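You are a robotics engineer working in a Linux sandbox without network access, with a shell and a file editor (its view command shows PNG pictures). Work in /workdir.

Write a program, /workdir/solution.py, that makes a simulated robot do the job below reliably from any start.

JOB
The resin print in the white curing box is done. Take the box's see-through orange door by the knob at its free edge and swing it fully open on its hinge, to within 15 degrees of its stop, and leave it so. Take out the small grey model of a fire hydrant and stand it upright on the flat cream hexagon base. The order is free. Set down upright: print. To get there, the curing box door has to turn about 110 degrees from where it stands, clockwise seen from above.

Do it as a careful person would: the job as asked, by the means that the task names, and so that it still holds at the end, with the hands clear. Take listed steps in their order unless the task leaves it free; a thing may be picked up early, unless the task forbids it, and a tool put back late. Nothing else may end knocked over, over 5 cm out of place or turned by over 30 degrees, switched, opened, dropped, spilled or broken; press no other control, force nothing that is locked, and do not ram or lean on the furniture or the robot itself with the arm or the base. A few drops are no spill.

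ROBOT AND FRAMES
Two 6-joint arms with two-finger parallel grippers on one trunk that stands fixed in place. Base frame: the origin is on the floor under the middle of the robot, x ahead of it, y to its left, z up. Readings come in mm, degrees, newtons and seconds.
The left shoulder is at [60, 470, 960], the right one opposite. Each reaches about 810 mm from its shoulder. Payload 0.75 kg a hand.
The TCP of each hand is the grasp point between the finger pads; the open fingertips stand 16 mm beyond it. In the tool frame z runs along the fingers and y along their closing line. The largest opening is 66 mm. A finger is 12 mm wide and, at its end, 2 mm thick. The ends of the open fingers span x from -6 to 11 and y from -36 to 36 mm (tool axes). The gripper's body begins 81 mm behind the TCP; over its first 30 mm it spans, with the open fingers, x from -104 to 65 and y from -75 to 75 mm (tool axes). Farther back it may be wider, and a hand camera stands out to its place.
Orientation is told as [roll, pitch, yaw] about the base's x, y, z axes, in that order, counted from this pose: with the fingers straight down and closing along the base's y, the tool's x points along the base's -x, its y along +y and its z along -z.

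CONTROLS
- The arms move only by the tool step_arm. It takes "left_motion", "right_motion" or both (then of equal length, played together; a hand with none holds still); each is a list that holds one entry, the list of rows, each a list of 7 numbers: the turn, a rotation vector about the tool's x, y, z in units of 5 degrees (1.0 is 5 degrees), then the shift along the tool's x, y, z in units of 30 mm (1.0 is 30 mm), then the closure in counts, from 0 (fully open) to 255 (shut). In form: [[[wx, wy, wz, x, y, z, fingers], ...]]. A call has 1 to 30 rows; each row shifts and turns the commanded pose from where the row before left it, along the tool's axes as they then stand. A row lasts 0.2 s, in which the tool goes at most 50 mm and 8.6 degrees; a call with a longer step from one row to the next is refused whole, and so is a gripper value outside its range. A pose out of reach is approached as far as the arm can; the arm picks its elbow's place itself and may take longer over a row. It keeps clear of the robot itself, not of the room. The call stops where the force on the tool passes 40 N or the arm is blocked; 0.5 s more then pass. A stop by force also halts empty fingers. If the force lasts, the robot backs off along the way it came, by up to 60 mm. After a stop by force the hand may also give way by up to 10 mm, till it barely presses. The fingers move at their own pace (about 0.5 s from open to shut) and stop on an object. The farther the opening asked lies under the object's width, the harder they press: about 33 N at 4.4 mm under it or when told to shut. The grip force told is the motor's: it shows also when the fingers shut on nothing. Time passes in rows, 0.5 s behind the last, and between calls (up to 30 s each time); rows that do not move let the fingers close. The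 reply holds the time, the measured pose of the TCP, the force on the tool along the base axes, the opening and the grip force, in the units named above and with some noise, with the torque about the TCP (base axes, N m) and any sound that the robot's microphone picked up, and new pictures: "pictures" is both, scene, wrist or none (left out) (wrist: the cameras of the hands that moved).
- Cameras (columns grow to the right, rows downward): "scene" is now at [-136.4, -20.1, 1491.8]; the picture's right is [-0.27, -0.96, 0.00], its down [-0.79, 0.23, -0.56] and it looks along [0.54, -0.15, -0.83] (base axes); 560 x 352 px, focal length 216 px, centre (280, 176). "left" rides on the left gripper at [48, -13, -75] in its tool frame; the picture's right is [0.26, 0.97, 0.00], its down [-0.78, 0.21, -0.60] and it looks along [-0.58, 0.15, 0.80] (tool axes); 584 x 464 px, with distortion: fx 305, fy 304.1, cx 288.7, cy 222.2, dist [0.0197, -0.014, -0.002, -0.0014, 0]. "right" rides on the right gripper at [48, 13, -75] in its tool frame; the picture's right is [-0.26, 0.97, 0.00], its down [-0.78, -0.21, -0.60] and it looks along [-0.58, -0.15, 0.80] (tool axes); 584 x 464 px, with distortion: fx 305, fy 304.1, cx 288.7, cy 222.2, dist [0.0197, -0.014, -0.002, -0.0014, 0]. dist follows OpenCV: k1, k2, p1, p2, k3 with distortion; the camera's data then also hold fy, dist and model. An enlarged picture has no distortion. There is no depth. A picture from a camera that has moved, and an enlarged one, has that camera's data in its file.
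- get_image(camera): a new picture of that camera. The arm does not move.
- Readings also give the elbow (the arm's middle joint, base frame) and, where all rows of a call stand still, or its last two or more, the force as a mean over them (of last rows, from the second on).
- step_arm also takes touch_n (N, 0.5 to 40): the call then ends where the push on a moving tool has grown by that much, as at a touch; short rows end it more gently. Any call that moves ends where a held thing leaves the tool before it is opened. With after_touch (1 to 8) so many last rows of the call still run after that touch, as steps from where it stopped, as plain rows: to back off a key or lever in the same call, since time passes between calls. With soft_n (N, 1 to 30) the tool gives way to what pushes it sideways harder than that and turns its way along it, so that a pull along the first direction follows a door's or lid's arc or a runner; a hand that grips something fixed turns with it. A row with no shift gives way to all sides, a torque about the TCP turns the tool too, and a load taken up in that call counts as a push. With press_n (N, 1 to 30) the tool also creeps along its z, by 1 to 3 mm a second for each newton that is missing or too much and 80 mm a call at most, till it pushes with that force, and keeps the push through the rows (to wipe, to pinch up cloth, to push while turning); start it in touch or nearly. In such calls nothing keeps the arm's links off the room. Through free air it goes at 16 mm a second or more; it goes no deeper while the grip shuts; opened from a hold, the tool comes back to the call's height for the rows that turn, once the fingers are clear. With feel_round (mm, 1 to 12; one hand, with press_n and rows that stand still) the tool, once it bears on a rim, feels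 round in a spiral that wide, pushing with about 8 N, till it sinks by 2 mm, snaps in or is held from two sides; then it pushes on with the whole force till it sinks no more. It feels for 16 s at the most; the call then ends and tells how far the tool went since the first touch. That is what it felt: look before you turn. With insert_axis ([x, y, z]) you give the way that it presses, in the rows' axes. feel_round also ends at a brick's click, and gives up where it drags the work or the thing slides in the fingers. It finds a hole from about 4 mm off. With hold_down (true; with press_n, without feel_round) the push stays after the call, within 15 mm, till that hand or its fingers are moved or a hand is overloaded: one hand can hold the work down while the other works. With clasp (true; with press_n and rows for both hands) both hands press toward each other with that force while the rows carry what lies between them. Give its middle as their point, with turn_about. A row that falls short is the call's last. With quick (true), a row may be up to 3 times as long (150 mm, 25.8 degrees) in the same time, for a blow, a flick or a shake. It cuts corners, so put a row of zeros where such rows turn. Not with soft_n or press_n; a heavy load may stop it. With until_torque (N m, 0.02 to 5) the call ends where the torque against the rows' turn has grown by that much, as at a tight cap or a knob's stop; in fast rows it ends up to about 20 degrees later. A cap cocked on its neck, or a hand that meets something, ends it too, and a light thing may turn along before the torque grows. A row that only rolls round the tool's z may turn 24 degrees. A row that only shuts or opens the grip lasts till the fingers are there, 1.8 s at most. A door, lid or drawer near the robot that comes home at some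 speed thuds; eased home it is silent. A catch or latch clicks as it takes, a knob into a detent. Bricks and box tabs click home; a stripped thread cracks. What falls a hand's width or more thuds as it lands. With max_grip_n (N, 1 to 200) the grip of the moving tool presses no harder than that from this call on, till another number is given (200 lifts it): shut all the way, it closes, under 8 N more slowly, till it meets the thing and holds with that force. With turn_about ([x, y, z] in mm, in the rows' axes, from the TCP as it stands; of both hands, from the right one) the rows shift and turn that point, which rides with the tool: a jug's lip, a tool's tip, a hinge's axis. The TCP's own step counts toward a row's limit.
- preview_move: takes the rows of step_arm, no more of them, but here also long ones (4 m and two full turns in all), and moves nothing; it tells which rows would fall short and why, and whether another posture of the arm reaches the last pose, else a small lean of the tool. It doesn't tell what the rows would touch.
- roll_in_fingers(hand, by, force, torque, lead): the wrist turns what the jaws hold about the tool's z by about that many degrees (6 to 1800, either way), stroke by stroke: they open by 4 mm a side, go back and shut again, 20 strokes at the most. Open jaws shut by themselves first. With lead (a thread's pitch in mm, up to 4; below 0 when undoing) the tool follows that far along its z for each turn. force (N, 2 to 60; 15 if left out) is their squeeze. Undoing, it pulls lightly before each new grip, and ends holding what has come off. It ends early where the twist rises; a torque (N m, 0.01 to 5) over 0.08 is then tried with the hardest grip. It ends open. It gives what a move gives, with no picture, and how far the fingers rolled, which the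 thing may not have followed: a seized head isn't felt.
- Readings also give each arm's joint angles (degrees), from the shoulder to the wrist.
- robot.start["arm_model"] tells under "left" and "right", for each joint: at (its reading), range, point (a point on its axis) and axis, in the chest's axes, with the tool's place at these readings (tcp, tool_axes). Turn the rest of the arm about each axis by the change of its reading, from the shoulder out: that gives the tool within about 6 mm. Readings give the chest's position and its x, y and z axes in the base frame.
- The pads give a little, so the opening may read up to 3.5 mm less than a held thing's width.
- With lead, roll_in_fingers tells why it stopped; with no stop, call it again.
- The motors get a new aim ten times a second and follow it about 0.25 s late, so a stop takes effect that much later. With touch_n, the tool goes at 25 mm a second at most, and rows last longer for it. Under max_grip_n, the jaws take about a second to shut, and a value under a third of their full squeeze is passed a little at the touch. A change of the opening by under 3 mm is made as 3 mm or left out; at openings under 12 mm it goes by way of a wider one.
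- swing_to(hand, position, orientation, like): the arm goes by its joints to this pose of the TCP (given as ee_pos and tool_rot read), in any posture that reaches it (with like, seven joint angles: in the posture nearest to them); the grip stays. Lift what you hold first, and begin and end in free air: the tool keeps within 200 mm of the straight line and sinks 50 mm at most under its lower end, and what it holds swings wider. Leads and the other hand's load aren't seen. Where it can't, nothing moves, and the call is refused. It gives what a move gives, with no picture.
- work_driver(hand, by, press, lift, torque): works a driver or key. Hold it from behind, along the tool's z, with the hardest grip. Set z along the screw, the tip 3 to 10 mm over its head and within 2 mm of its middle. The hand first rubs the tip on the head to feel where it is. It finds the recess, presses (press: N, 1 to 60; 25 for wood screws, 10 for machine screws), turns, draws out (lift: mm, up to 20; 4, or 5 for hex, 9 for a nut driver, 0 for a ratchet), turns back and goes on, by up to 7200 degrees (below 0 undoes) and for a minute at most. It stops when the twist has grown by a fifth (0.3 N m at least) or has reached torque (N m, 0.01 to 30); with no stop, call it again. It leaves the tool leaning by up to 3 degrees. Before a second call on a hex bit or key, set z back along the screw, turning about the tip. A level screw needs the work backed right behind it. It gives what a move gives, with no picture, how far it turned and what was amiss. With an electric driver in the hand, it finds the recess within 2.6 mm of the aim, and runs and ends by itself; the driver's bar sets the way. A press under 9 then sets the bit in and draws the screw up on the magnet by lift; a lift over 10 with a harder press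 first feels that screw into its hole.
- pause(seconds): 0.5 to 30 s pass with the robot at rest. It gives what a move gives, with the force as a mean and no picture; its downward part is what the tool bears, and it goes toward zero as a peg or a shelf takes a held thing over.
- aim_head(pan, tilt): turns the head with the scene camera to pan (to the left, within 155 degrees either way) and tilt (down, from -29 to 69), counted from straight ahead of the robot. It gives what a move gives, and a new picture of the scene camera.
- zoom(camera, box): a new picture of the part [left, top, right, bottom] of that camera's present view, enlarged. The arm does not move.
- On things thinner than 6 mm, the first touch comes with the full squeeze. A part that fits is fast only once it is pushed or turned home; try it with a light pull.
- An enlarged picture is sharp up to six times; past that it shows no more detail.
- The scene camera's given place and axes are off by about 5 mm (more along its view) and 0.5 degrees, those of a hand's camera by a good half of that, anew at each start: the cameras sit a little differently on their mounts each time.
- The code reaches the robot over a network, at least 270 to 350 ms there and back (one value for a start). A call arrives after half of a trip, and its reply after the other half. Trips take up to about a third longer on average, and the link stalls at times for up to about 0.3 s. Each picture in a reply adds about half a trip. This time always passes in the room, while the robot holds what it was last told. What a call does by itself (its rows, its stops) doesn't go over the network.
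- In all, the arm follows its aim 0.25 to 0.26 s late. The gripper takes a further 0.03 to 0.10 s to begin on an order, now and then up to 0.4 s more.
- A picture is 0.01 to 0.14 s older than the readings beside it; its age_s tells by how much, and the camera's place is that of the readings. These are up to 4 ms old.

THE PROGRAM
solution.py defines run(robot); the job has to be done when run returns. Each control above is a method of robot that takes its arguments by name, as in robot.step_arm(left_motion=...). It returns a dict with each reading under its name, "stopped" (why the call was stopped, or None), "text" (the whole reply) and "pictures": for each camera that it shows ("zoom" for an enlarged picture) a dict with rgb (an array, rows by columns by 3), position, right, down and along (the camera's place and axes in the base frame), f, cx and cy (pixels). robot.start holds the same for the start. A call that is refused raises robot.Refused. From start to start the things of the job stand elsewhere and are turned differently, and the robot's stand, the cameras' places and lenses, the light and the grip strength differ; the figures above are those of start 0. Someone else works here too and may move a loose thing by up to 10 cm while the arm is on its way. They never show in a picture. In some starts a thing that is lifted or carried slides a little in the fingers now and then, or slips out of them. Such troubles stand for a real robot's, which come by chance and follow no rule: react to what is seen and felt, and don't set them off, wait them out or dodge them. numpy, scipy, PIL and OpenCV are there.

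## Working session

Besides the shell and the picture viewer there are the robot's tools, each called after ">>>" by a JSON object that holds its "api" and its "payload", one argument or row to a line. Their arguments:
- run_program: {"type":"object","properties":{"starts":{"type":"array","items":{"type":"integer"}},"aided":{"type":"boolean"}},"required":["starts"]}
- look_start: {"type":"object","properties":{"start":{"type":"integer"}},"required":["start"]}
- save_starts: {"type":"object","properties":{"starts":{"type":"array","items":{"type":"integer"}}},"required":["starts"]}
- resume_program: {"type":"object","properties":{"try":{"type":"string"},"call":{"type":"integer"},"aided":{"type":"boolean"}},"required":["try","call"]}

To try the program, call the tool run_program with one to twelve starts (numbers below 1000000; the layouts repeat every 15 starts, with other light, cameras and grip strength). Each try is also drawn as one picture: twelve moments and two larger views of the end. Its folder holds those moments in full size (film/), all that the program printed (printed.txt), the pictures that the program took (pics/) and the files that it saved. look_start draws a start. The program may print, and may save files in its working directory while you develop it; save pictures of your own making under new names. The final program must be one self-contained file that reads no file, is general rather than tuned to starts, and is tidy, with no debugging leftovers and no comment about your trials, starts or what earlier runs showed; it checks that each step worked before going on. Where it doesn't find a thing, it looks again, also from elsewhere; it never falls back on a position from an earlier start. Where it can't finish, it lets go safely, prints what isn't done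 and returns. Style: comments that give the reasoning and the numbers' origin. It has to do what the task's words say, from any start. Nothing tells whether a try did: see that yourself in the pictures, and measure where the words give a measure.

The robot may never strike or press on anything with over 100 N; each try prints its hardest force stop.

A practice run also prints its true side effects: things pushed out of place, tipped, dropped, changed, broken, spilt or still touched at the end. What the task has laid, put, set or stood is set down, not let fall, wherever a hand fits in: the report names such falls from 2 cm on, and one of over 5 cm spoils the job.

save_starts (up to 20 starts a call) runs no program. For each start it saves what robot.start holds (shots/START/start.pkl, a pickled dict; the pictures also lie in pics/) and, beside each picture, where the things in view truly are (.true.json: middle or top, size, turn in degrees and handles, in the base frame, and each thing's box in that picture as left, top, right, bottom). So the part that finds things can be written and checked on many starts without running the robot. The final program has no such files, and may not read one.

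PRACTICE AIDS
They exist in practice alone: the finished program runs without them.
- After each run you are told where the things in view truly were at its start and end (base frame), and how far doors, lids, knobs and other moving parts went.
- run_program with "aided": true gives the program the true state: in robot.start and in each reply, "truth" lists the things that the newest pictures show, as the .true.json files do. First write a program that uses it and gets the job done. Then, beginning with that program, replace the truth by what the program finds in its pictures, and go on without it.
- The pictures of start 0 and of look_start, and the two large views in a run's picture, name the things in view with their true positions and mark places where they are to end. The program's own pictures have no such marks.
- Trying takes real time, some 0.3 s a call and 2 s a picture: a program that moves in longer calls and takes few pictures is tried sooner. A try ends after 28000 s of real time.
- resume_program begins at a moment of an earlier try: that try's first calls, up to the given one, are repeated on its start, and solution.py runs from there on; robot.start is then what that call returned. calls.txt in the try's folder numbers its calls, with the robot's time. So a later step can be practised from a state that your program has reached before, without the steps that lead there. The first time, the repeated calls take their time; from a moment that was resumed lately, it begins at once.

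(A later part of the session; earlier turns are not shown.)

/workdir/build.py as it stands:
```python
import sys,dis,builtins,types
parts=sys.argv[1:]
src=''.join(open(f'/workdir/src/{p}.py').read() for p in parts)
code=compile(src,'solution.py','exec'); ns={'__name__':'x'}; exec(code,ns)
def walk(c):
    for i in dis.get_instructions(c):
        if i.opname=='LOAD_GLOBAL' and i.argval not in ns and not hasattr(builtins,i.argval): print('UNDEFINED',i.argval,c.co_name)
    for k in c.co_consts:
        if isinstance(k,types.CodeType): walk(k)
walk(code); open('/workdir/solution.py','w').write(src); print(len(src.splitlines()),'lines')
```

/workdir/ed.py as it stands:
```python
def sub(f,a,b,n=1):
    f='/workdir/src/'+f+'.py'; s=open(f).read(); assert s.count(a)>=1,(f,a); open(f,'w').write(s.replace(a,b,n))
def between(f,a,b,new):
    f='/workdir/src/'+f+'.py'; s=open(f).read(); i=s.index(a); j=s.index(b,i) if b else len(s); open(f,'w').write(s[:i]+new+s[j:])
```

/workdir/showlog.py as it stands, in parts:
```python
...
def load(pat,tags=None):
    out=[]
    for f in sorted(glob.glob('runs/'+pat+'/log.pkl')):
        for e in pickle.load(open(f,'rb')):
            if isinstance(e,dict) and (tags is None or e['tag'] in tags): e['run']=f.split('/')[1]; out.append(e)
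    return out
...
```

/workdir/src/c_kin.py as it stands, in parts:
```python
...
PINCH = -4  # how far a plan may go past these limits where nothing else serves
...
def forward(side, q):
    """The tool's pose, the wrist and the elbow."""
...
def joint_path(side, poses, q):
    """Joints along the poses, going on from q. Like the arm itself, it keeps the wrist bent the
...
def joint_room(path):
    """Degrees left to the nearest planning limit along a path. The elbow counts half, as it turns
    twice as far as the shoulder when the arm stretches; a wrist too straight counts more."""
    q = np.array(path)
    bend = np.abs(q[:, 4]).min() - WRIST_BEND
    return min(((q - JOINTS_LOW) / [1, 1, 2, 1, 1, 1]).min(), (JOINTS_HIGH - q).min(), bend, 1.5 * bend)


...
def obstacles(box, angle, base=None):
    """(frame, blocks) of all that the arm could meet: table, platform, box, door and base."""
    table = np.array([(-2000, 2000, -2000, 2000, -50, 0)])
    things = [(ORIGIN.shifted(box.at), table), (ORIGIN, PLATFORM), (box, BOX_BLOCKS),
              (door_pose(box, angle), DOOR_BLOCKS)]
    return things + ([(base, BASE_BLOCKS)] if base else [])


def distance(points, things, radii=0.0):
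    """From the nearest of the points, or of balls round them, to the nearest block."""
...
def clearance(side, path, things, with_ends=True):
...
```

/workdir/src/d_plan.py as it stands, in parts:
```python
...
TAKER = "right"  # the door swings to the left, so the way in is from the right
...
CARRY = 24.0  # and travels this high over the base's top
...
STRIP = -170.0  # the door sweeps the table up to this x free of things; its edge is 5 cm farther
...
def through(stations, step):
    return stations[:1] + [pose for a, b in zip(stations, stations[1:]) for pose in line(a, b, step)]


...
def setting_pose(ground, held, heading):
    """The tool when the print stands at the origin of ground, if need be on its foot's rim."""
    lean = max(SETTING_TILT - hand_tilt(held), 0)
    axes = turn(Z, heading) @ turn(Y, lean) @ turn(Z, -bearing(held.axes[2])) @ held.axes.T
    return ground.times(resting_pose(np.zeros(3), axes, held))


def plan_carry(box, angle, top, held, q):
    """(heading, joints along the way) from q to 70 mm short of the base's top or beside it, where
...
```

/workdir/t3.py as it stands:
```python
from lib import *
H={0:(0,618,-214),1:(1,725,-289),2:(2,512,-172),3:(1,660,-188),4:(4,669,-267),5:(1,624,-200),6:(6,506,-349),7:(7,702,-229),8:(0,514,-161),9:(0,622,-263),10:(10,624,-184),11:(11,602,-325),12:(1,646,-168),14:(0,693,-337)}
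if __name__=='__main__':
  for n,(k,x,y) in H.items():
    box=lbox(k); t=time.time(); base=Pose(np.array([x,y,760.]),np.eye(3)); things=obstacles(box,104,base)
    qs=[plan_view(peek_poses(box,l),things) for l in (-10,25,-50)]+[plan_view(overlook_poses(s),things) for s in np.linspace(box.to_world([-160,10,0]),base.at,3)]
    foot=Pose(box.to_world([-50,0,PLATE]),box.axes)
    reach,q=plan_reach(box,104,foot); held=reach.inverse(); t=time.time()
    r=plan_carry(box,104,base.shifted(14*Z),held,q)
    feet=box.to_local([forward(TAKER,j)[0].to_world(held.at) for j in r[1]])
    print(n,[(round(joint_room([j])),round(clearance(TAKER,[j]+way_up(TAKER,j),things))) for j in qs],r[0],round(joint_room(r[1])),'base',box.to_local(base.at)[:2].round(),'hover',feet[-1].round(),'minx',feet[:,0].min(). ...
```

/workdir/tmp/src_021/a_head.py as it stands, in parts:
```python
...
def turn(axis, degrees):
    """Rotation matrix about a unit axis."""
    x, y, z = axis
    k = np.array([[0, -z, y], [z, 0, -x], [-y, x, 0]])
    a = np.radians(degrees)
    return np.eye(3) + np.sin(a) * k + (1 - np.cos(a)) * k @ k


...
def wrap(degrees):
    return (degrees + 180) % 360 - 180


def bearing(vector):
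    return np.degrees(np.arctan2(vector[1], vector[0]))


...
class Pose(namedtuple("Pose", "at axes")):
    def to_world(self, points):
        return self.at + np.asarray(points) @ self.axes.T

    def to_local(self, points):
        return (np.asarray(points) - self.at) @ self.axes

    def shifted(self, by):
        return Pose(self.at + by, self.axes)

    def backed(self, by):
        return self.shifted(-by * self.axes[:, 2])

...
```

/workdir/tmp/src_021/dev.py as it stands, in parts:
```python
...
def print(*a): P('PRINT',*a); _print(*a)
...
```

```bash
cd /workdir && cat > /tmp/e.py <<'E'
from ed import *
between('d_plan','def plan_carry','''# -------''','''def plan_carry(box, angle, top, held, q):
    """(heading, joints along the way) from q to 70 mm short of the base's top or beside it, where
    the print does not hide it from the hand's camera; or None. In case it slips, the print
    travels low, and near the box rather than near the table's edge."""
    start = forward(TAKER, q)[0]
    things = obstacles(box, angle)[1:]  # the height over the table is given by the base
    sink = (top.at[2] + CARRY - start.to_world(held.at)[2]) * Z
    cramp = max(-joint_room([q]), 0)  # the first steps need be no roomier than the start
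    best, best_score = None, -np.inf
    for early, heading, side, wide in itertools.product(
            (0, 0.5), range(-40, 101, 10), (0, -30, 30, -60), (0, 25)):
        end = setting_pose(top, held, heading)
        hover = end.shifted(CARRY * Z - 70 * turn(Z, heading + side) @ X)
        away, swing = -wide * box.axes[:, 0], wrap(bearing(start.axes[:, 2]) - heading)
        outermost = box.to_local(hover.shifted(away).to_world(held.at))[0]
        cost = early + wide / 15 + abs(swing) / 50 + abs(side) / 30 + max(STRIP - outermost, 0) / 4
        if 15 - cost <= best_score:
            continue
        # Early is the share of its turn that the hand makes while it sinks.
        low = Pose(start.at + sink + away, turn(Z, swing * (1 - early)) @ hover.axes)
        way = joint_path(TAKER, through([start, low, hover.shifted(away), hover], 20)[1:], q)
        rest = joint_path(TAKER, through([hover, end.shifted(CARRY * Z), end, end.backed(60)], 30), way[-1])
        room = min(joint_room(way[:4]) + cramp, joint_room((way + rest)[4:]), 15)
        if room > PINCH and room - cost > best_score:
            feet = np.array([forward(TAKER, joints)[0].to_world(held.at) for joints in way + rest[:4]])
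            room = min(room, clearance(TAKER, way[2::2] + rest, things) - 12, distance(feet, things) - 35)
            if room > PINCH and room - cost > best_score:
                best, best_score = (heading, way), room - cost
    return best


''')
E
PYTHONPATH=. python /tmp/e.py && OMP_NUM_THREADS=1 python t18.py; python - <<'E'
import pickle
s=pickle.load(open('/workdir/shots/0/start.pkl','rb')); print([j['range'] for j in s['arm_model']['right']['joints']] if 'joints' in s['arm_model']['right'] else s['arm_model']['right'])
E
```

```text
no reach [72, 77, 108]
(3, None, array([  40.,   27.,  110., -181.,    6.,    6.]))
(12, None, array([  47.,   30.,  112., -152.,   21.,  -21.]))
(12, None, array([ 50.,  31.,  95., -70.,  23., -98.]))
(3, None, array([  40.,   31.,  112., -178.,   23.,    1.]))
(3, None, array([  44.,   31.,  116., -163.,   31.,   -9.]))
(12, None, array([  43.,   28.,  109., -159.,   13.,  -19.]))
117 123
[[   0.   -40.   -11.  -229.    20.    21.     0.3]
 [   0.   -12.     0.  -183.2   21.8   23.     0.5]
 [   3.     0.     5.  -175.    24.    24.     0.7]
 [   6.    10.     9.  -169.    24.    25.     0.8]
 [  14.    70.    23.  -151.    26.    28.     2.4]
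 [  14.   100.    28.  -146.    27.    29.     2.8]]
{'at': [38.88, 0.34, 0.0, 86.4, -0.02, 93.82, 38.8], 'range': [[-175.0, 175.0], [-104.0, 70.0], [0.0, 0.0], [2.0, 178.0], [-175.0, 175.0], [-105.0, 126.0], [-175.0, 175.0]], 'point': [[60.0, -470.0, -48.0], [60.0, -470.0, 0.0], [60.0, -470.0, 0.0], [107.7, -431.5, 299.6], [263.2, -306.2, 311.0], [340.9, -243.5, 316.7], [340.1, -244.2, 212.0]], 'axis': [[0.0, 0.0, 1.0], [-0.6278, 0.7784, 0.0], [0.0, 0.0, 0.0], [-0.6278, 0.7784, 0.0], [0.7772, 0.6267, 0.0569], [-0.6277, 0.7784, -0.0003], [-0.0073, -0.0064, -1.0]], 'slides': [False, False, False, False, False, False, False], 'tcp': [339.5, -244.8, 117.0], 'tool_axes': [[-1.0, -0.0006, 0.0065], [-0.0006, 1.0, -0.0063], [-0.0065, -0.0064, -1.0]]}
```

```bash
cd /workdir && ls && wc -l src/* && cat b.sh && cat src/a_head* src/b_things*
```

```text
an1.py
an10.py
an11.py
an12.py
an2.py
an3.py
an4.py
an5.py
an6.py
an7.py
an8.py
an9.py
b.sh
build.py
dev.txt
ed.py
ev.sh
ev2.sh
lib.py
lib0.py
mont.py
mot0.py
pics
runs
shots
showlog.py
sl.py
solution.py
src
start0
t1.py
t10.py
t11.py
t12.py
t13.py
t14.py
t15.py
t16.py
t17.py
t18.py
t2.py
t3.py
t4.py
t5.py
t6.py
t7.py
t8.py
t9.py
tmp
vis0.py
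   71 src/a_head.py
   40 src/b_things.py
  176 src/c_kin.py
  252 src/d_plan.py
   72 src/dev.py
   26 src/dev2.py
  211 src/e_vis.py
  152 src/f_find.py
  154 src/g_arm.py
  394 src/h_job.py
   57 src/x1.py
   21 src/x2.py
   12 src/x3.py
   14 src/x4.py
   11 src/x5.py
 1663 total
cd /workdir; python build.py a_head b_things c_kin d_plan e_vis f_find g_arm h_job "$@"
"""Open the curing box by its knob and stand the hydrant print on the hexagon base.

The head camera finds the things and checks each result; it is good to about 1 cm. The hands lie
up to 2 cm from where they are read, so every grasp and the setting down are aimed by the hand's
own camera. All things are found by fitting the outline of their known shape to a picture.
Lengths are in mm, angles in degrees, forces in N.
"""
import contextlib
import itertools
from collections import namedtuple

import cv2
import numpy as np
from scipy.ndimage import map_coordinates
from scipy.spatial.transform import Rotation

X, Y, Z = np.eye(3)


class Trouble(Exception):
    """A step did not work."""


def turn(axis, degrees):
    """Rotation matrix about a unit axis."""
    x, y, z = axis
    k = np.array([[0, -z, y], [z, 0, -x], [-y, x, 0]])
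    a = np.radians(degrees)
    return np.eye(3) + np.sin(a) * k + (1 - np.cos(a)) * k @ k


def turn_by(vector):
    return Rotation.from_rotvec(vector, degrees=True).as_matrix()


def turn_of(matrix):
    return Rotation.from_matrix(matrix).as_rotvec(degrees=True)


def wrap(degrees):
    return (degrees + 180) % 360 - 180


def bearing(vector):
    return np.degrees(np.arctan2(vector[1], vector[0]))


def length(vector):
    return np.linalg.norm(vector, axis=-1)


# A rigid placement: origin, and axes as columns.
class Pose(namedtuple("Pose", "at axes")):
    def to_world(self, points):
        return self.at + np.asarray(points) @ self.axes.T

    def to_local(self, points):
        return (np.asarray(points) - self.at) @ self.axes

    def shifted(self, by):
        return Pose(self.at + by, self.axes)

    def backed(self, by):
        return self.shifted(-by * self.axes[:, 2])

    def times(self, local):
        return Pose(self.to_world(local.at), self.axes @ local.axes)

    def inverse(self):
        return Pose(-self.at @ self.axes, self.axes.T)


# ---------------------------------------------------------------------------------------------
# The things' shapes, measured in enlarged pictures.
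# The box's frame stands on the table under its middle; x points in through the door, y to the
# hinge's side. The door's frame has the same axes when shut and stands on the hinge's line.
# ---------------------------------------------------------------------------------------------
BOX_HALF, BOX_HEIGHT = 100.0, 235.0
FLOOR, CEILING, PLATE = 57.0, 228.0, 63.0  # heights of the chamber's floor, roof and turntable
PLATE_RADIUS = 75.0
HINGE = np.array([-104.0, 99.0, 0.0])
KNOB = np.array([-22.0, -177.0, 145.0])  # middle of the knob's head, door frame
DOOR_STOP = 110.0
# Blocks as (x from, x to, y from, y to, z from, z to).
BOX_BLOCKS = np.array([
    (-101, 100, -100, 100, 0, FLOOR), (-100, 100, -100, 100, CEILING, BOX_HEIGHT),
    (-98, 100, -99, -92, 0, BOX_HEIGHT), (-98, 100, 92, 99, 0, BOX_HEIGHT),
    (92, 100, -100, 100, 0, BOX_HEIGHT), (-72, 72, -60, 60, 0, PLATE),
    (-99, -84, -92, -79, 102, 130),  # the catch
    (-104, -100, -72, -48, 21, 45)])  # the start key
DOOR_BLOCKS = np.array([(-2, 2, -205, 0, FLOOR, BOX_HEIGHT), (-27, 0, -188, -166, 134, 156)])
BASE_HEIGHT, BASE_RADIUS = 14.0, 42.0  # the hexagon; its frame stands on the table too
BASE_BLOCKS = np.array([(-21, 21, -36, 36, 0, BASE_HEIGHT), (-38, 38, -18, 18, 0, BASE_HEIGHT)])
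# The print's frame stands in the middle of its foot. (radius, height) of foot, barrel, flange,
# dome and nut; three nozzles stand out to a radius of 22 at a height of 27.
PRINT_RADIUS = 18.0
# The pads take it by the side nozzles: the widest place, so it can slide 8 mm and still be held.
GRIP = Pose(26 * Z, np.eye(3))
PRINT_PROFILES = ([(18, 0), (18, 3.5)], [(12.2, 3.5), (12.2, 37)], [(15, 37), (15, 40)],
                  [(12, 40), (10.6, 46.5), (8, 50), (3, 52)], [(3, 52), (3, 57)])
# On its side it rests on the foot's rim and a nozzle. Here the foot points along x.
LYING = Pose(17 * Z, turn(Y, -90) @ turn(Z, 180)).times(GRIP.inverse())


def stands(foot):
    return foot.axes[2, 2] > 0.7


def door_pose(box, angle):
    return box.times(Pose(HINGE, turn(Z, -angle)))
```

```bash
cd /workdir && cat src/c_kin* src/d_plan*
```

```text
# ---------------------------------------------------------------------------------------------
# The arm's kinematics, from robot.start["arm_model"]. Joints: waist, shoulder, elbow, forearm
# roll, wrist pitch, wrist roll, all counted as on the right arm.
# ---------------------------------------------------------------------------------------------
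SHOULDER = {"left": np.array([60.0, 470.0, 960.0]), "right": np.array([60.0, -470.0, 960.0])}
JOINT_SIGNS = {"left": np.array([-1, 1, 1, -1, 1, -1]), "right": np.ones(6)}
UPPER_ARM, UPPER_ARM_LEAN, FOREARM, HAND = 305.85, 11.23, 300.0, 199.7
FINGERS_AHEAD = np.array([[0.0, 0, 1], [0, 1, 0], [-1, 0, 0]])  # tool axes, pointing along x
FINGERS_DOWN = np.diag([-1.0, 1, -1])  # tool axes at a reading of [0, 0, 0]
# Plans keep 6 to 10 degrees inside the joints' ranges, which leaves room to correct by sight. The
# elbow stays well bent: on a stretched arm friction alone reads nearly as a 40 N force stop.
JOINTS_LOW = np.array([-100, -95, 38, -165, -96, -165])
JOINTS_HIGH = np.array([100, 64, 168, 165, 117, 165])
WRIST_BEND = 6  # a straighter wrist has to spin its forearm for small turns of the hand
PINCH = -4  # how far a plan may go past these limits where nothing else serves
TRAVEL_HEIGHT = 1270  # a wrist this high keeps the hand, 216 mm long, over a box on a table


def hand_axes(heading, tilt, roll=0.0):
    """Fingers point along heading and tilt down; at roll 0 the hand's camera is underneath."""
    return turn(Z, heading) @ turn(Y, tilt) @ FINGERS_AHEAD @ turn(Z, roll)


def forward(side, q):
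    """The tool's pose, the wrist and the elbow."""
    plane = turn(Z, q[0])
    elbow = SHOULDER[side] + plane @ turn(Y, q[1] + UPPER_ARM_LEAN) @ Z * UPPER_ARM
    forearm = plane @ turn(Y, q[1] + q[2] - 90)
    wrist = elbow + forearm[:, 0] * FOREARM
    axes = forearm @ turn(X, q[3]) @ turn(Y, q[4]) @ turn(X, q[5]) @ FINGERS_AHEAD
    return Pose(wrist + axes[:, 2] * HAND, axes), wrist, elbow


def arm_joints(side, wrist):
    """Waist, shoulder and elbow for a place of the wrist; out of reach, the arm is stretched."""
    w = wrist - SHOULDER[side]
    d = length(w)
    rise = np.degrees(np.arcsin(w[2] / d))
    upper, fore = (np.degrees(np.arccos(np.clip((a * a + d * d - b * b) / (2 * a * d), -1, 1)))
                   for a, b in ((UPPER_ARM, FOREARM), (FOREARM, UPPER_ARM)))
    return np.array([bearing(w), 90 - rise - upper - UPPER_ARM_LEAN, upper + fore + UPPER_ARM_LEAN])


def postures(side, pose):
    """The two sets of joints for a pose: with the wrist bent one way and the other."""
    arm = arm_joints(side, pose.at - pose.axes[:, 2] * HAND)
    m = (turn(Z, arm[0]) @ turn(Y, arm[1] + arm[2] - 90)).T @ pose.axes @ FINGERS_AHEAD.T
    a, b, c = np.degrees([np.arctan2(m[1, 0], -m[2, 0]), np.arccos(np.clip(m[0, 0], -1, 1)),
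                          np.arctan2(m[0, 1], m[0, 2])])
    return np.r_[arm, a, b, c], np.r_[arm, wrap(a + 180), -b, wrap(c + 180)]


def joint_path(side, poses, q):
    """Joints along the poses, going on from q. Like the arm itself, it keeps the wrist bent the
    same way and makes no jump: the rolls may leave their range."""
    path = []
    for pose in poses:
        q = q + wrap(postures(side, pose)[int(q[4] < 0)] - q)
        path.append(q)
    return path


def line(a, b, step=10.0):
    """Poses on the straight way from a to b, without a; a degree counts as 5.5 mm."""
    spin = turn_of(a.axes.T @ b.axes)
    n = int(max(length(b.at - a.at), 5.5 * length(spin)) / step) + 1
    return [Pose(a.at + (b.at - a.at) * k / n, a.axes @ turn_by(spin * k / n))
            for k in range(1, n + 1)]


def joint_line(a, b, step=2.5):
    return list(np.linspace(a, b, int(np.abs(b - a).max() / step) + 2)[1:])


def raised(side, q):
    """The same joints with the wrist lifted to travel height, drawn in as far as that needs."""
    out = forward(side, q)[1] - SHOULDER[side]
    out[:2] *= min(1.0, 450 / length(out[:2]))
    out[2] = TRAVEL_HEIGHT - SHOULDER[side][2]
    return np.r_[arm_joints(side, SHOULDER[side] + out), q[3:]]


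def parked(side, q):
    """The same wrist joints with the arm drawn in before its shoulder, out of the head's view."""
    wrist = np.array([280.0, SHOULDER[side][1], TRAVEL_HEIGHT])
    return np.r_[arm_joints(side, wrist), q[3:]]


def joint_room(path):
    """Degrees left to the nearest planning limit along a path. The elbow counts half, as it turns
    twice as far as the shoulder when the arm stretches; a wrist too straight counts more."""
    q = np.array(path)
    bend = np.abs(q[:, 4]).min() - WRIST_BEND
    return min(((q - JOINTS_LOW) / [1, 1, 2, 1, 1, 1]).min(), (JOINTS_HIGH - q).min(), bend, 1.5 * bend)


# ---------------------------------------------------------------------------------------------
# Clearance between the arm and the things.
# ---------------------------------------------------------------------------------------------
def block_points(block, spacing=10.0):
    """Points on the faces of a block."""
    ends = np.reshape(block, (3, 2))
    sides = [np.linspace(a, b, int(np.ceil((b - a) / spacing)) + 1) for a, b in ends]
    points = np.array(list(itertools.product(*sides)))
    return points[(points[..., None] == ends).any((1, 2))]


# The open hand in the tool's frame, measured in side views of it. The fingers' ends are kept
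# apart, as they have to come close to what they take.
HAND_POINTS = np.concatenate([block_points(block) for block in (
    (-27, 27, 38, 62, -72, -42), (-27, 27, -62, -38, -72, -42),  # roots of the fingers
    (-17, 17, 35, 48, -42, -20), (-17, 17, -48, -35, -42, -20),  # their middles
    (-20, 20, -75, 75, -96, -72),  # rail
    (20, 65, -25, 25, -92, -68),  # hand camera
    (-36, 27, -28, 28, -128, -96),  # motor
    (-85, -36, -22, 22, -134, -104), (-108, -85, -22, 22, -120, -94))])  # mount on the far side
FINGER_ENDS = np.concatenate([block_points((-6, 11, y, y, -10, 16)) for y in (-36, 36)])
# The link before the wrist roll, from the wrist on. Its motor stands out on one side, and whether
# that side is under the box's roof depends on the roll.
LINK_POINTS = np.concatenate([block_points(block) for block in (
    (-25, 20, -27, 27, -15, 72), (-44, 12, -15, 15, 40, 72))])
FOREARM_RADII = np.array([30, 40] + [45] * 8)  # at ten places from the wrist to the elbow
PLATFORM = np.array([(-400, 180, -700, 700, 0, 835)])  # the slab that the arms stand on
ORIGIN = Pose(np.zeros(3), np.eye(3))


def obstacles(box, angle, base=None):
    """(frame, blocks) of all that the arm could meet: table, platform, box, door and base."""
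    table = np.array([(-2000, 2000, -2000, 2000, -50, 0)])
    things = [(ORIGIN.shifted(box.at), table), (ORIGIN, PLATFORM), (box, BOX_BLOCKS),
              (door_pose(box, angle), DOOR_BLOCKS)]
    return things + ([(base, BASE_BLOCKS)] if base else [])


def distance(points, things, radii=0.0):
    """From the nearest of the points, or of balls round them, to the nearest block."""
    nearest = np.inf
    for frame, blocks in things:
        p = frame.to_local(points)[:, None]
        outside = np.maximum(np.maximum(blocks[:, 0::2] - p, p - blocks[:, 1::2]), 0)
        nearest = min(nearest, (length(outside).min(1) - radii).min())
    return nearest


def clearance(side, path, things, with_ends=True):
    points = np.r_[HAND_POINTS, FINGER_ENDS] if with_ends else HAND_POINTS
    hand, forearm = [], []
    for q in path:
        tool, wrist, elbow = forward(side, q)
        link = Pose(wrist, tool.axes @ turn(Z, -q[5]))
        hand += [tool.to_world(points), link.to_world(LINK_POINTS)]
        forearm.append(np.linspace(wrist, elbow, len(FOREARM_RADII)))
    return min(distance(np.concatenate(hand), things),
               distance(np.concatenate(forearm), things, np.tile(FOREARM_RADII, len(path))))


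def way_up(side, q):
    """Sparse joints from q to the parked posture, for checking the way that Arm.park takes."""
    high = raised(side, q)
    return joint_line(q, high) + joint_line(high, parked(side, q), 8)


def way_clear(side, q, things):
    """The shortest retreat from q after which the way up is free, else the one with most room:
    back along the fingers, or at last level towards the shoulder."""
    tool, options = forward(side, q)[0], []
    ends = [tool.backed(back).shifted(up * Z) for back, up in (
        (0, 0), (50, 0), (100, 0), (50, 100), (100, 100), (150, 0), (150, 100))]
    for end in ends + [tool.shifted(turn(Z, q[0]) @ [-120, 0, 0])]:
        path = joint_path(side, line(tool, end, 20), q)
        if joint_room(path) > min(joint_room([q]), 0) - 5:
            options.append((clearance(side, path[3:] + way_up(side, path[-1]), things), path))
            if options[-1][0] > 25:
                break
    return max(options[::-1], key=lambda option: option[0])[1]

# ---------------------------------------------------------------------------------------------
# Planning the door's swing.
# ---------------------------------------------------------------------------------------------
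KNOB_STANDOFF = 70.0  # the open fingers come down this far from the knob, and leave so too
Swing = namedtuple("Swing", "side tilt twist goal joints")


def knob_grip(box, angle, tilt, twist):
    """The tool on the knob's head. Its fingers lean by tilt from the knob's axis, and twist turns
    that lean round the axis, so the pads always lie flat on the head's rim."""
    return door_pose(box, angle).times(Pose(KNOB, turn(X, twist) @ hand_axes(0, tilt)))


def plan_swing(box, start, goal):
    """The hand and grip with the most room to take the door from start to goal, or None."""
    angles = np.linspace(start, goal, int(abs(goal - start) / 6) + 2)
    options = []
    for side, tilt, twist in itertools.product(SHOULDER, (30, 40, 50), range(-90, 91, 15)):
        arc = [knob_grip(box, angle, tilt, twist) for angle in angles]
        way = [arc[0].backed(KNOB_STANDOFF)] + arc + [arc[-1].backed(KNOB_STANDOFF)]
        for q in postures(side, way[0]):
            path = joint_path(side, way, q)
            options.append((joint_room(path), Swing(side, tilt, twist, goal, q), path))
    best, best_room = None, 0.0
    for room, swing, path in sorted(options, key=lambda option: -option[0]):
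        if room <= best_room:
            break
        # Holding the knob, the hand keeps its distance from the door; elsewhere it needs room
        # for the 2 cm that it may be off.
        held = min(clearance(swing.side, [q], obstacles(box, angle)[:3], False)
                   for q, angle in zip(path[1:], angles))
        free = min(clearance(swing.side, [q] + way_up(swing.side, q), obstacles(box, angle))
                   for q, angle in ((path[0], start), (path[-1], goal)))
        room = min(room, held - 12, free - 25)
        if room > best_room:
            best, best_room = swing, room
    return best



# ---------------------------------------------------------------------------------------------
# Planning the print's way. The hand goes in with its camera on top: the other way up it is too
# tall for the chamber. Headings count from the box's x.
# ---------------------------------------------------------------------------------------------
TAKER = "right"  # the door swings to the left, so the way in is from the right
LIFT = 9.0  # the print's foot goes out this high over the turntable
CARRY = 24.0  # and travels this high over the base's top
SETTING_TILT = 41.0  # at this tilt the mount under the hand stays 2 cm over the table
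OUTSIDE = -150.0  # with the TCP at this x of the box, fingers and print are clear of its front
STRIP = -170.0  # the door sweeps the table up to this x free of things; its edge is 5 cm farther
# Where room is scarce, the TCP may stay short of the print's axis, keep towards the middle of the
# box, and rise from the nozzles to the flange: (short, aside, rise).
CONCESSIONS = ((0, 0, 0), (5, 0, 0), (9, 0, 0), (5, 6, 0), (9, 6, 0), (12, 0, 0), (12, 6, 0),
               (9, 0, 12), (12, 6, 12))


def way_out(box, grip):
    """Stations from the grip to outside: a little up, as the roof may be near; back till the
    fingers would be clear of the standing print; then out, with the hand's wide rail midway
    between the left wall and the catch."""
    inward, left, up = box.axes.T
    near = grip.shifted(LIFT * up - 30 * np.cross(up, grip.axes[:, 1]))
    middle = near.shifted(-25 * inward + (4 - box.to_local(near.backed(84).at)[1]) * left)
    outside = middle.shifted(min(OUTSIDE - box.to_local(middle.at)[0], -10) * inward)
    return [grip, grip.shifted(4 * up), near, middle, outside]


def through(stations, step):
    return stations[:1] + [pose for a, b in zip(stations, stations[1:]) for pose in line(a, b, step)]


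def roomiest(options, things):
    """Of options (merit, joints along a path, result), the result that is best by its merit and
    its room; None if none gets through."""
    ranked = [(merit + min(joint_room(path), 8), path, result)
              for merit, path, result in options if joint_room(path) > PINCH]
    best, best_score = None, -np.inf
    for score, path, result in sorted(ranked, key=lambda option: -option[0]):
        if score + 12 <= best_score:
            break
        room = min(clearance(TAKER, path, things), 12)
        if room > 0 and score + room > best_score:
            best, best_score = result, score + room
    return best


def plan_view(poses, things):
    """Joints for the one of these poses that has most room, 25 mm being the least."""
    return max((q for pose in poses for q in postures(TAKER, pose)), key=lambda q: min(
        joint_room([q]), clearance(TAKER, [q] + way_up(TAKER, q), things) - 25, 15))


def peek_poses(box, left):
    """For a look at the whole turntable from under the roof's edge, 10 cm outside."""
    return [box.times(Pose(np.array([-205.0, left, 225]), hand_axes(heading - left / 4, 28, 180)))
            for heading in (-2, 6, -10, 14, -18)]


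def overlook_poses(spot):
    """For a look down on a spot of the table, which then lies just beyond the fingertips."""
    headings = bearing(spot - SHOULDER[TAKER]) + np.arange(-30, 31, 15)
    return [Pose(spot + turn(Z, heading) @ [-90, 0, 170], hand_axes(heading, 45, 180))
            for heading in headings]


def plan_reach(box, angle, foot):
    """(the tool's pose in the print's frame, the joints outside) for the grip with the most room on
    the way to it; None if all are too tight."""
    def worth(room):  # the first 5 mm are about the hand's error; beyond 12 there is no gain
        return min(room, 12) + min(room, 5)

    things = obstacles(box, angle)
    to_middle = -np.sign(box.to_local(foot.at)[1]) * Y
    options = []
    for heading, tilt, (short, aside, rise) in itertools.product(
            range(-39, 40, 3), range(21, 46, 3), CONCESSIONS):
        # Best is a full, square grip at a tilt at which the print can be set down level.
        grip = GRIP.times(Pose(aside * to_middle + rise * Z, hand_axes(heading, tilt, 180))).backed(short)
        merit = -(abs(heading) / 20 + max(SETTING_TILT - tilt, 0) / 4 + short ** 2 / 25 + aside / 2 + rise)
        room = distance(foot.times(grip).to_world(HAND_POINTS), things)
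        if room > 0:
            options.append((worth(room) + merit, merit, grip))
    best, best_score = None, -np.inf
    for bound, merit, grip in sorted(options, key=lambda option: -option[0]):
        if bound <= best_score:
            break
        poses = through(way_out(box, foot.times(grip)), 15)[::-1]
        path = max((joint_path(TAKER, poses, q) for q in postures(TAKER, poses[0])), key=joint_room)
        cramp = max(5 - joint_room(path), 0)
        if joint_room(path) > PINCH and bound - cramp > best_score:
            room = clearance(TAKER, path, things)
            if room > 0 and worth(room) + merit - cramp > best_score:
                best, best_score = (grip, path[0]), worth(room) + merit - cramp
    return best


def within_reach(pose):
    """The pose, drawn level towards the shoulder till that joint is a degree inside its range.
    Beyond, the robot would change the command without telling."""
    inward = (SHOULDER[TAKER] - pose.at) * [1, 1, 0]
    for by in range(30):
        nearer = pose.shifted(inward * by / length(inward))
        _, shoulder, elbow = postures(TAKER, nearer)[0][:3]
        if shoulder < 68.5 and elbow > 28:
            break
    return nearer


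def hand_tilt(held):
    """How far the fingers point down when the print, which has the pose held in them, is upright."""
    return np.degrees(np.arcsin(-held.axes[2, 2]))


def can_stand(held):
    """With the camera on top, and leaning less than the 35 degrees at which it would tip over."""
    return held.axes[0, 2] > 0 and hand_tilt(held) > SETTING_TILT - 26


def resting_pose(spot, axes, held):
    """The tool, with these axes, when the print just rests on a level surface round a spot."""
    points = held.to_world(PRINT_POINTS) @ axes.T
    middle = axes @ held.to_world(0 * Z if stands(Pose(spot, axes).times(held)) else GRIP.at)
    return Pose(spot - [*middle[:2], points[:, 2].min()], axes)


def setting_pose(ground, held, heading):
    """The tool when the print stands at the origin of ground, if need be on its foot's rim."""
    lean = max(SETTING_TILT - hand_tilt(held), 0)
    axes = turn(Z, heading) @ turn(Y, lean) @ turn(Z, -bearing(held.axes[2])) @ held.axes.T
    return ground.times(resting_pose(np.zeros(3), axes, held))


def plan_carry(box, angle, top, held, q):
    """(heading, joints along the way) from q to 70 mm short of the base's top or beside it, where
    the print does not hide it from the hand's camera; or None. In case it slips, the print
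    travels low, and near the box rather than near the table's edge."""
    start = forward(TAKER, q)[0]
    things = obstacles(box, angle)[1:]  # the height over the table is given by the base
    sink = (top.at[2] + CARRY - start.to_world(held.at)[2]) * Z
    cramp = max(-joint_room([q]), 0)  # the first steps need be no roomier than the start
    best, best_score = None, -np.inf
    for early, heading, side, wide in itertools.product(
            (0, 0.5), range(-40, 101, 10), (0, -30, 30, -60), (0, 25)):
        end = setting_pose(top, held, heading)
        hover = end.shifted(CARRY * Z - 70 * turn(Z, heading + side) @ X)
        away, swing = -wide * box.axes[:, 0], wrap(bearing(start.axes[:, 2]) - heading)
        outermost = box.to_local(hover.shifted(away).to_world(held.at))[0]
        cost = early + wide / 15 + abs(swing) / 50 + abs(side) / 30 + max(STRIP - outermost, 0) / 4
        if 15 - cost <= best_score:
            continue
        # Early is the share of its turn that the hand makes while it sinks.
        low = Pose(start.at + sink + away, turn(Z, swing * (1 - early)) @ hover.axes)
        way = joint_path(TAKER, through([start, low, hover.shifted(away), hover], 20)[1:], q)
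        rest = joint_path(TAKER, through([hover, end.shifted(CARRY * Z), end, end.backed(60)], 30), way[-1])
        room = min(joint_room(way[:4]) + cramp, joint_room((way + rest)[4:]), 15)
        if room > PINCH and room - cost > best_score:
            feet = np.array([forward(TAKER, joints)[0].to_world(held.at) for joints in way + rest[:4]])
            room = min(room, clearance(TAKER, way[2::2] + rest, things) - 12, distance(feet, things) - 35)
            if room > PINCH and room - cost > best_score:
                best, best_score = (heading, way), room - cost
    return best


# ---------------------------------------------------------------------------------------------
# Planning for a print that has slipped out onto the table. Lying, it can be stood up only from a
# grip that comes from its head's side; where the arm can't come from there, it is turned first.
# ---------------------------------------------------------------------------------------------
PICK_STANDOFF = 90.0


def plan_pick(foot, things):
    """(grip, joints at the standoff), or None. The TCP stays 8 mm short of the print's axis,
    which keeps the fingertips 4 mm over the table."""
    middle = foot.to_world(GRIP.at)
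    along = bearing(middle - SHOULDER[TAKER] if stands(foot) else -foot.axes[:, 2])
    options = []
    for skew, tilt, roll in itertools.product(range(-180, 180, 5 if stands(foot) else 10), (45, 60, 75, 88), (180, 0)):
        if stands(foot):
            merit = -abs(skew) / 15 - tilt / 8 if roll and tilt <= 60 else None
        elif tilt == 45 and not roll and abs(skew) <= 30:  # fit to stand it up
            merit = 20 - abs(skew) / 3
        else:  # the steeper the hand, the farther it can turn the print
            merit = tilt / 15 + roll / 90 - min(abs(skew), 180 - abs(skew)) / 6
        if merit is not None:
            grip = Pose(middle, hand_axes(along + skew, tilt, roll)).backed(8)
            poses = through([grip.backed(PICK_STANDOFF), grip], 30)
            options += [(merit, joint_path(TAKER, poses, q), (grip, q)) for q in postures(TAKER, poses[0])]
    return roomiest(options, things[1:])


def plan_aside(box, held, q, things):
    """(resting pose, joints along the way to 35 mm over it) on a free spot in front of the box, or
    None. There the print is upright if the grip allows, else its foot points away from the arm."""
    start = forward(TAKER, q)[0]
    margin = min(33, distance(start.at[None], things) - 2)  # the print reaches 32 mm from the TCP
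    options = []
    for left, heading in itertools.product((-20, -70, -120), range(-180, 180, 15)):
        spot = box.to_world([STRIP + 15, left, 0])
        outward = bearing(spot - SHOULDER[TAKER])
        if can_stand(held):
            end, merit = setting_pose(Pose(spot, np.eye(3)), held, outward + heading), -abs(heading) / 15
        else:
            end = resting_pose(spot, turn(Z, heading) @ start.axes, held)
            merit = -abs(wrap(bearing(-end.times(held).axes[:, 2]) - outward)) / 8
        for goal in postures(TAKER, end.shifted(35 * Z)) if distance(spot[None], things[1:]) > 45 else ():
            way = joint_line(q, goal, 4)
            places = np.array([forward(TAKER, joints)[0].at for joints in way])
            if distance(places, things) > margin:
                detour = length(np.diff(places, axis=0)).sum() / 40
                options.append((merit - detour, way[::2] + joint_path(TAKER, [end], goal), (end, way)))
    return roomiest(options, things[1:])
```

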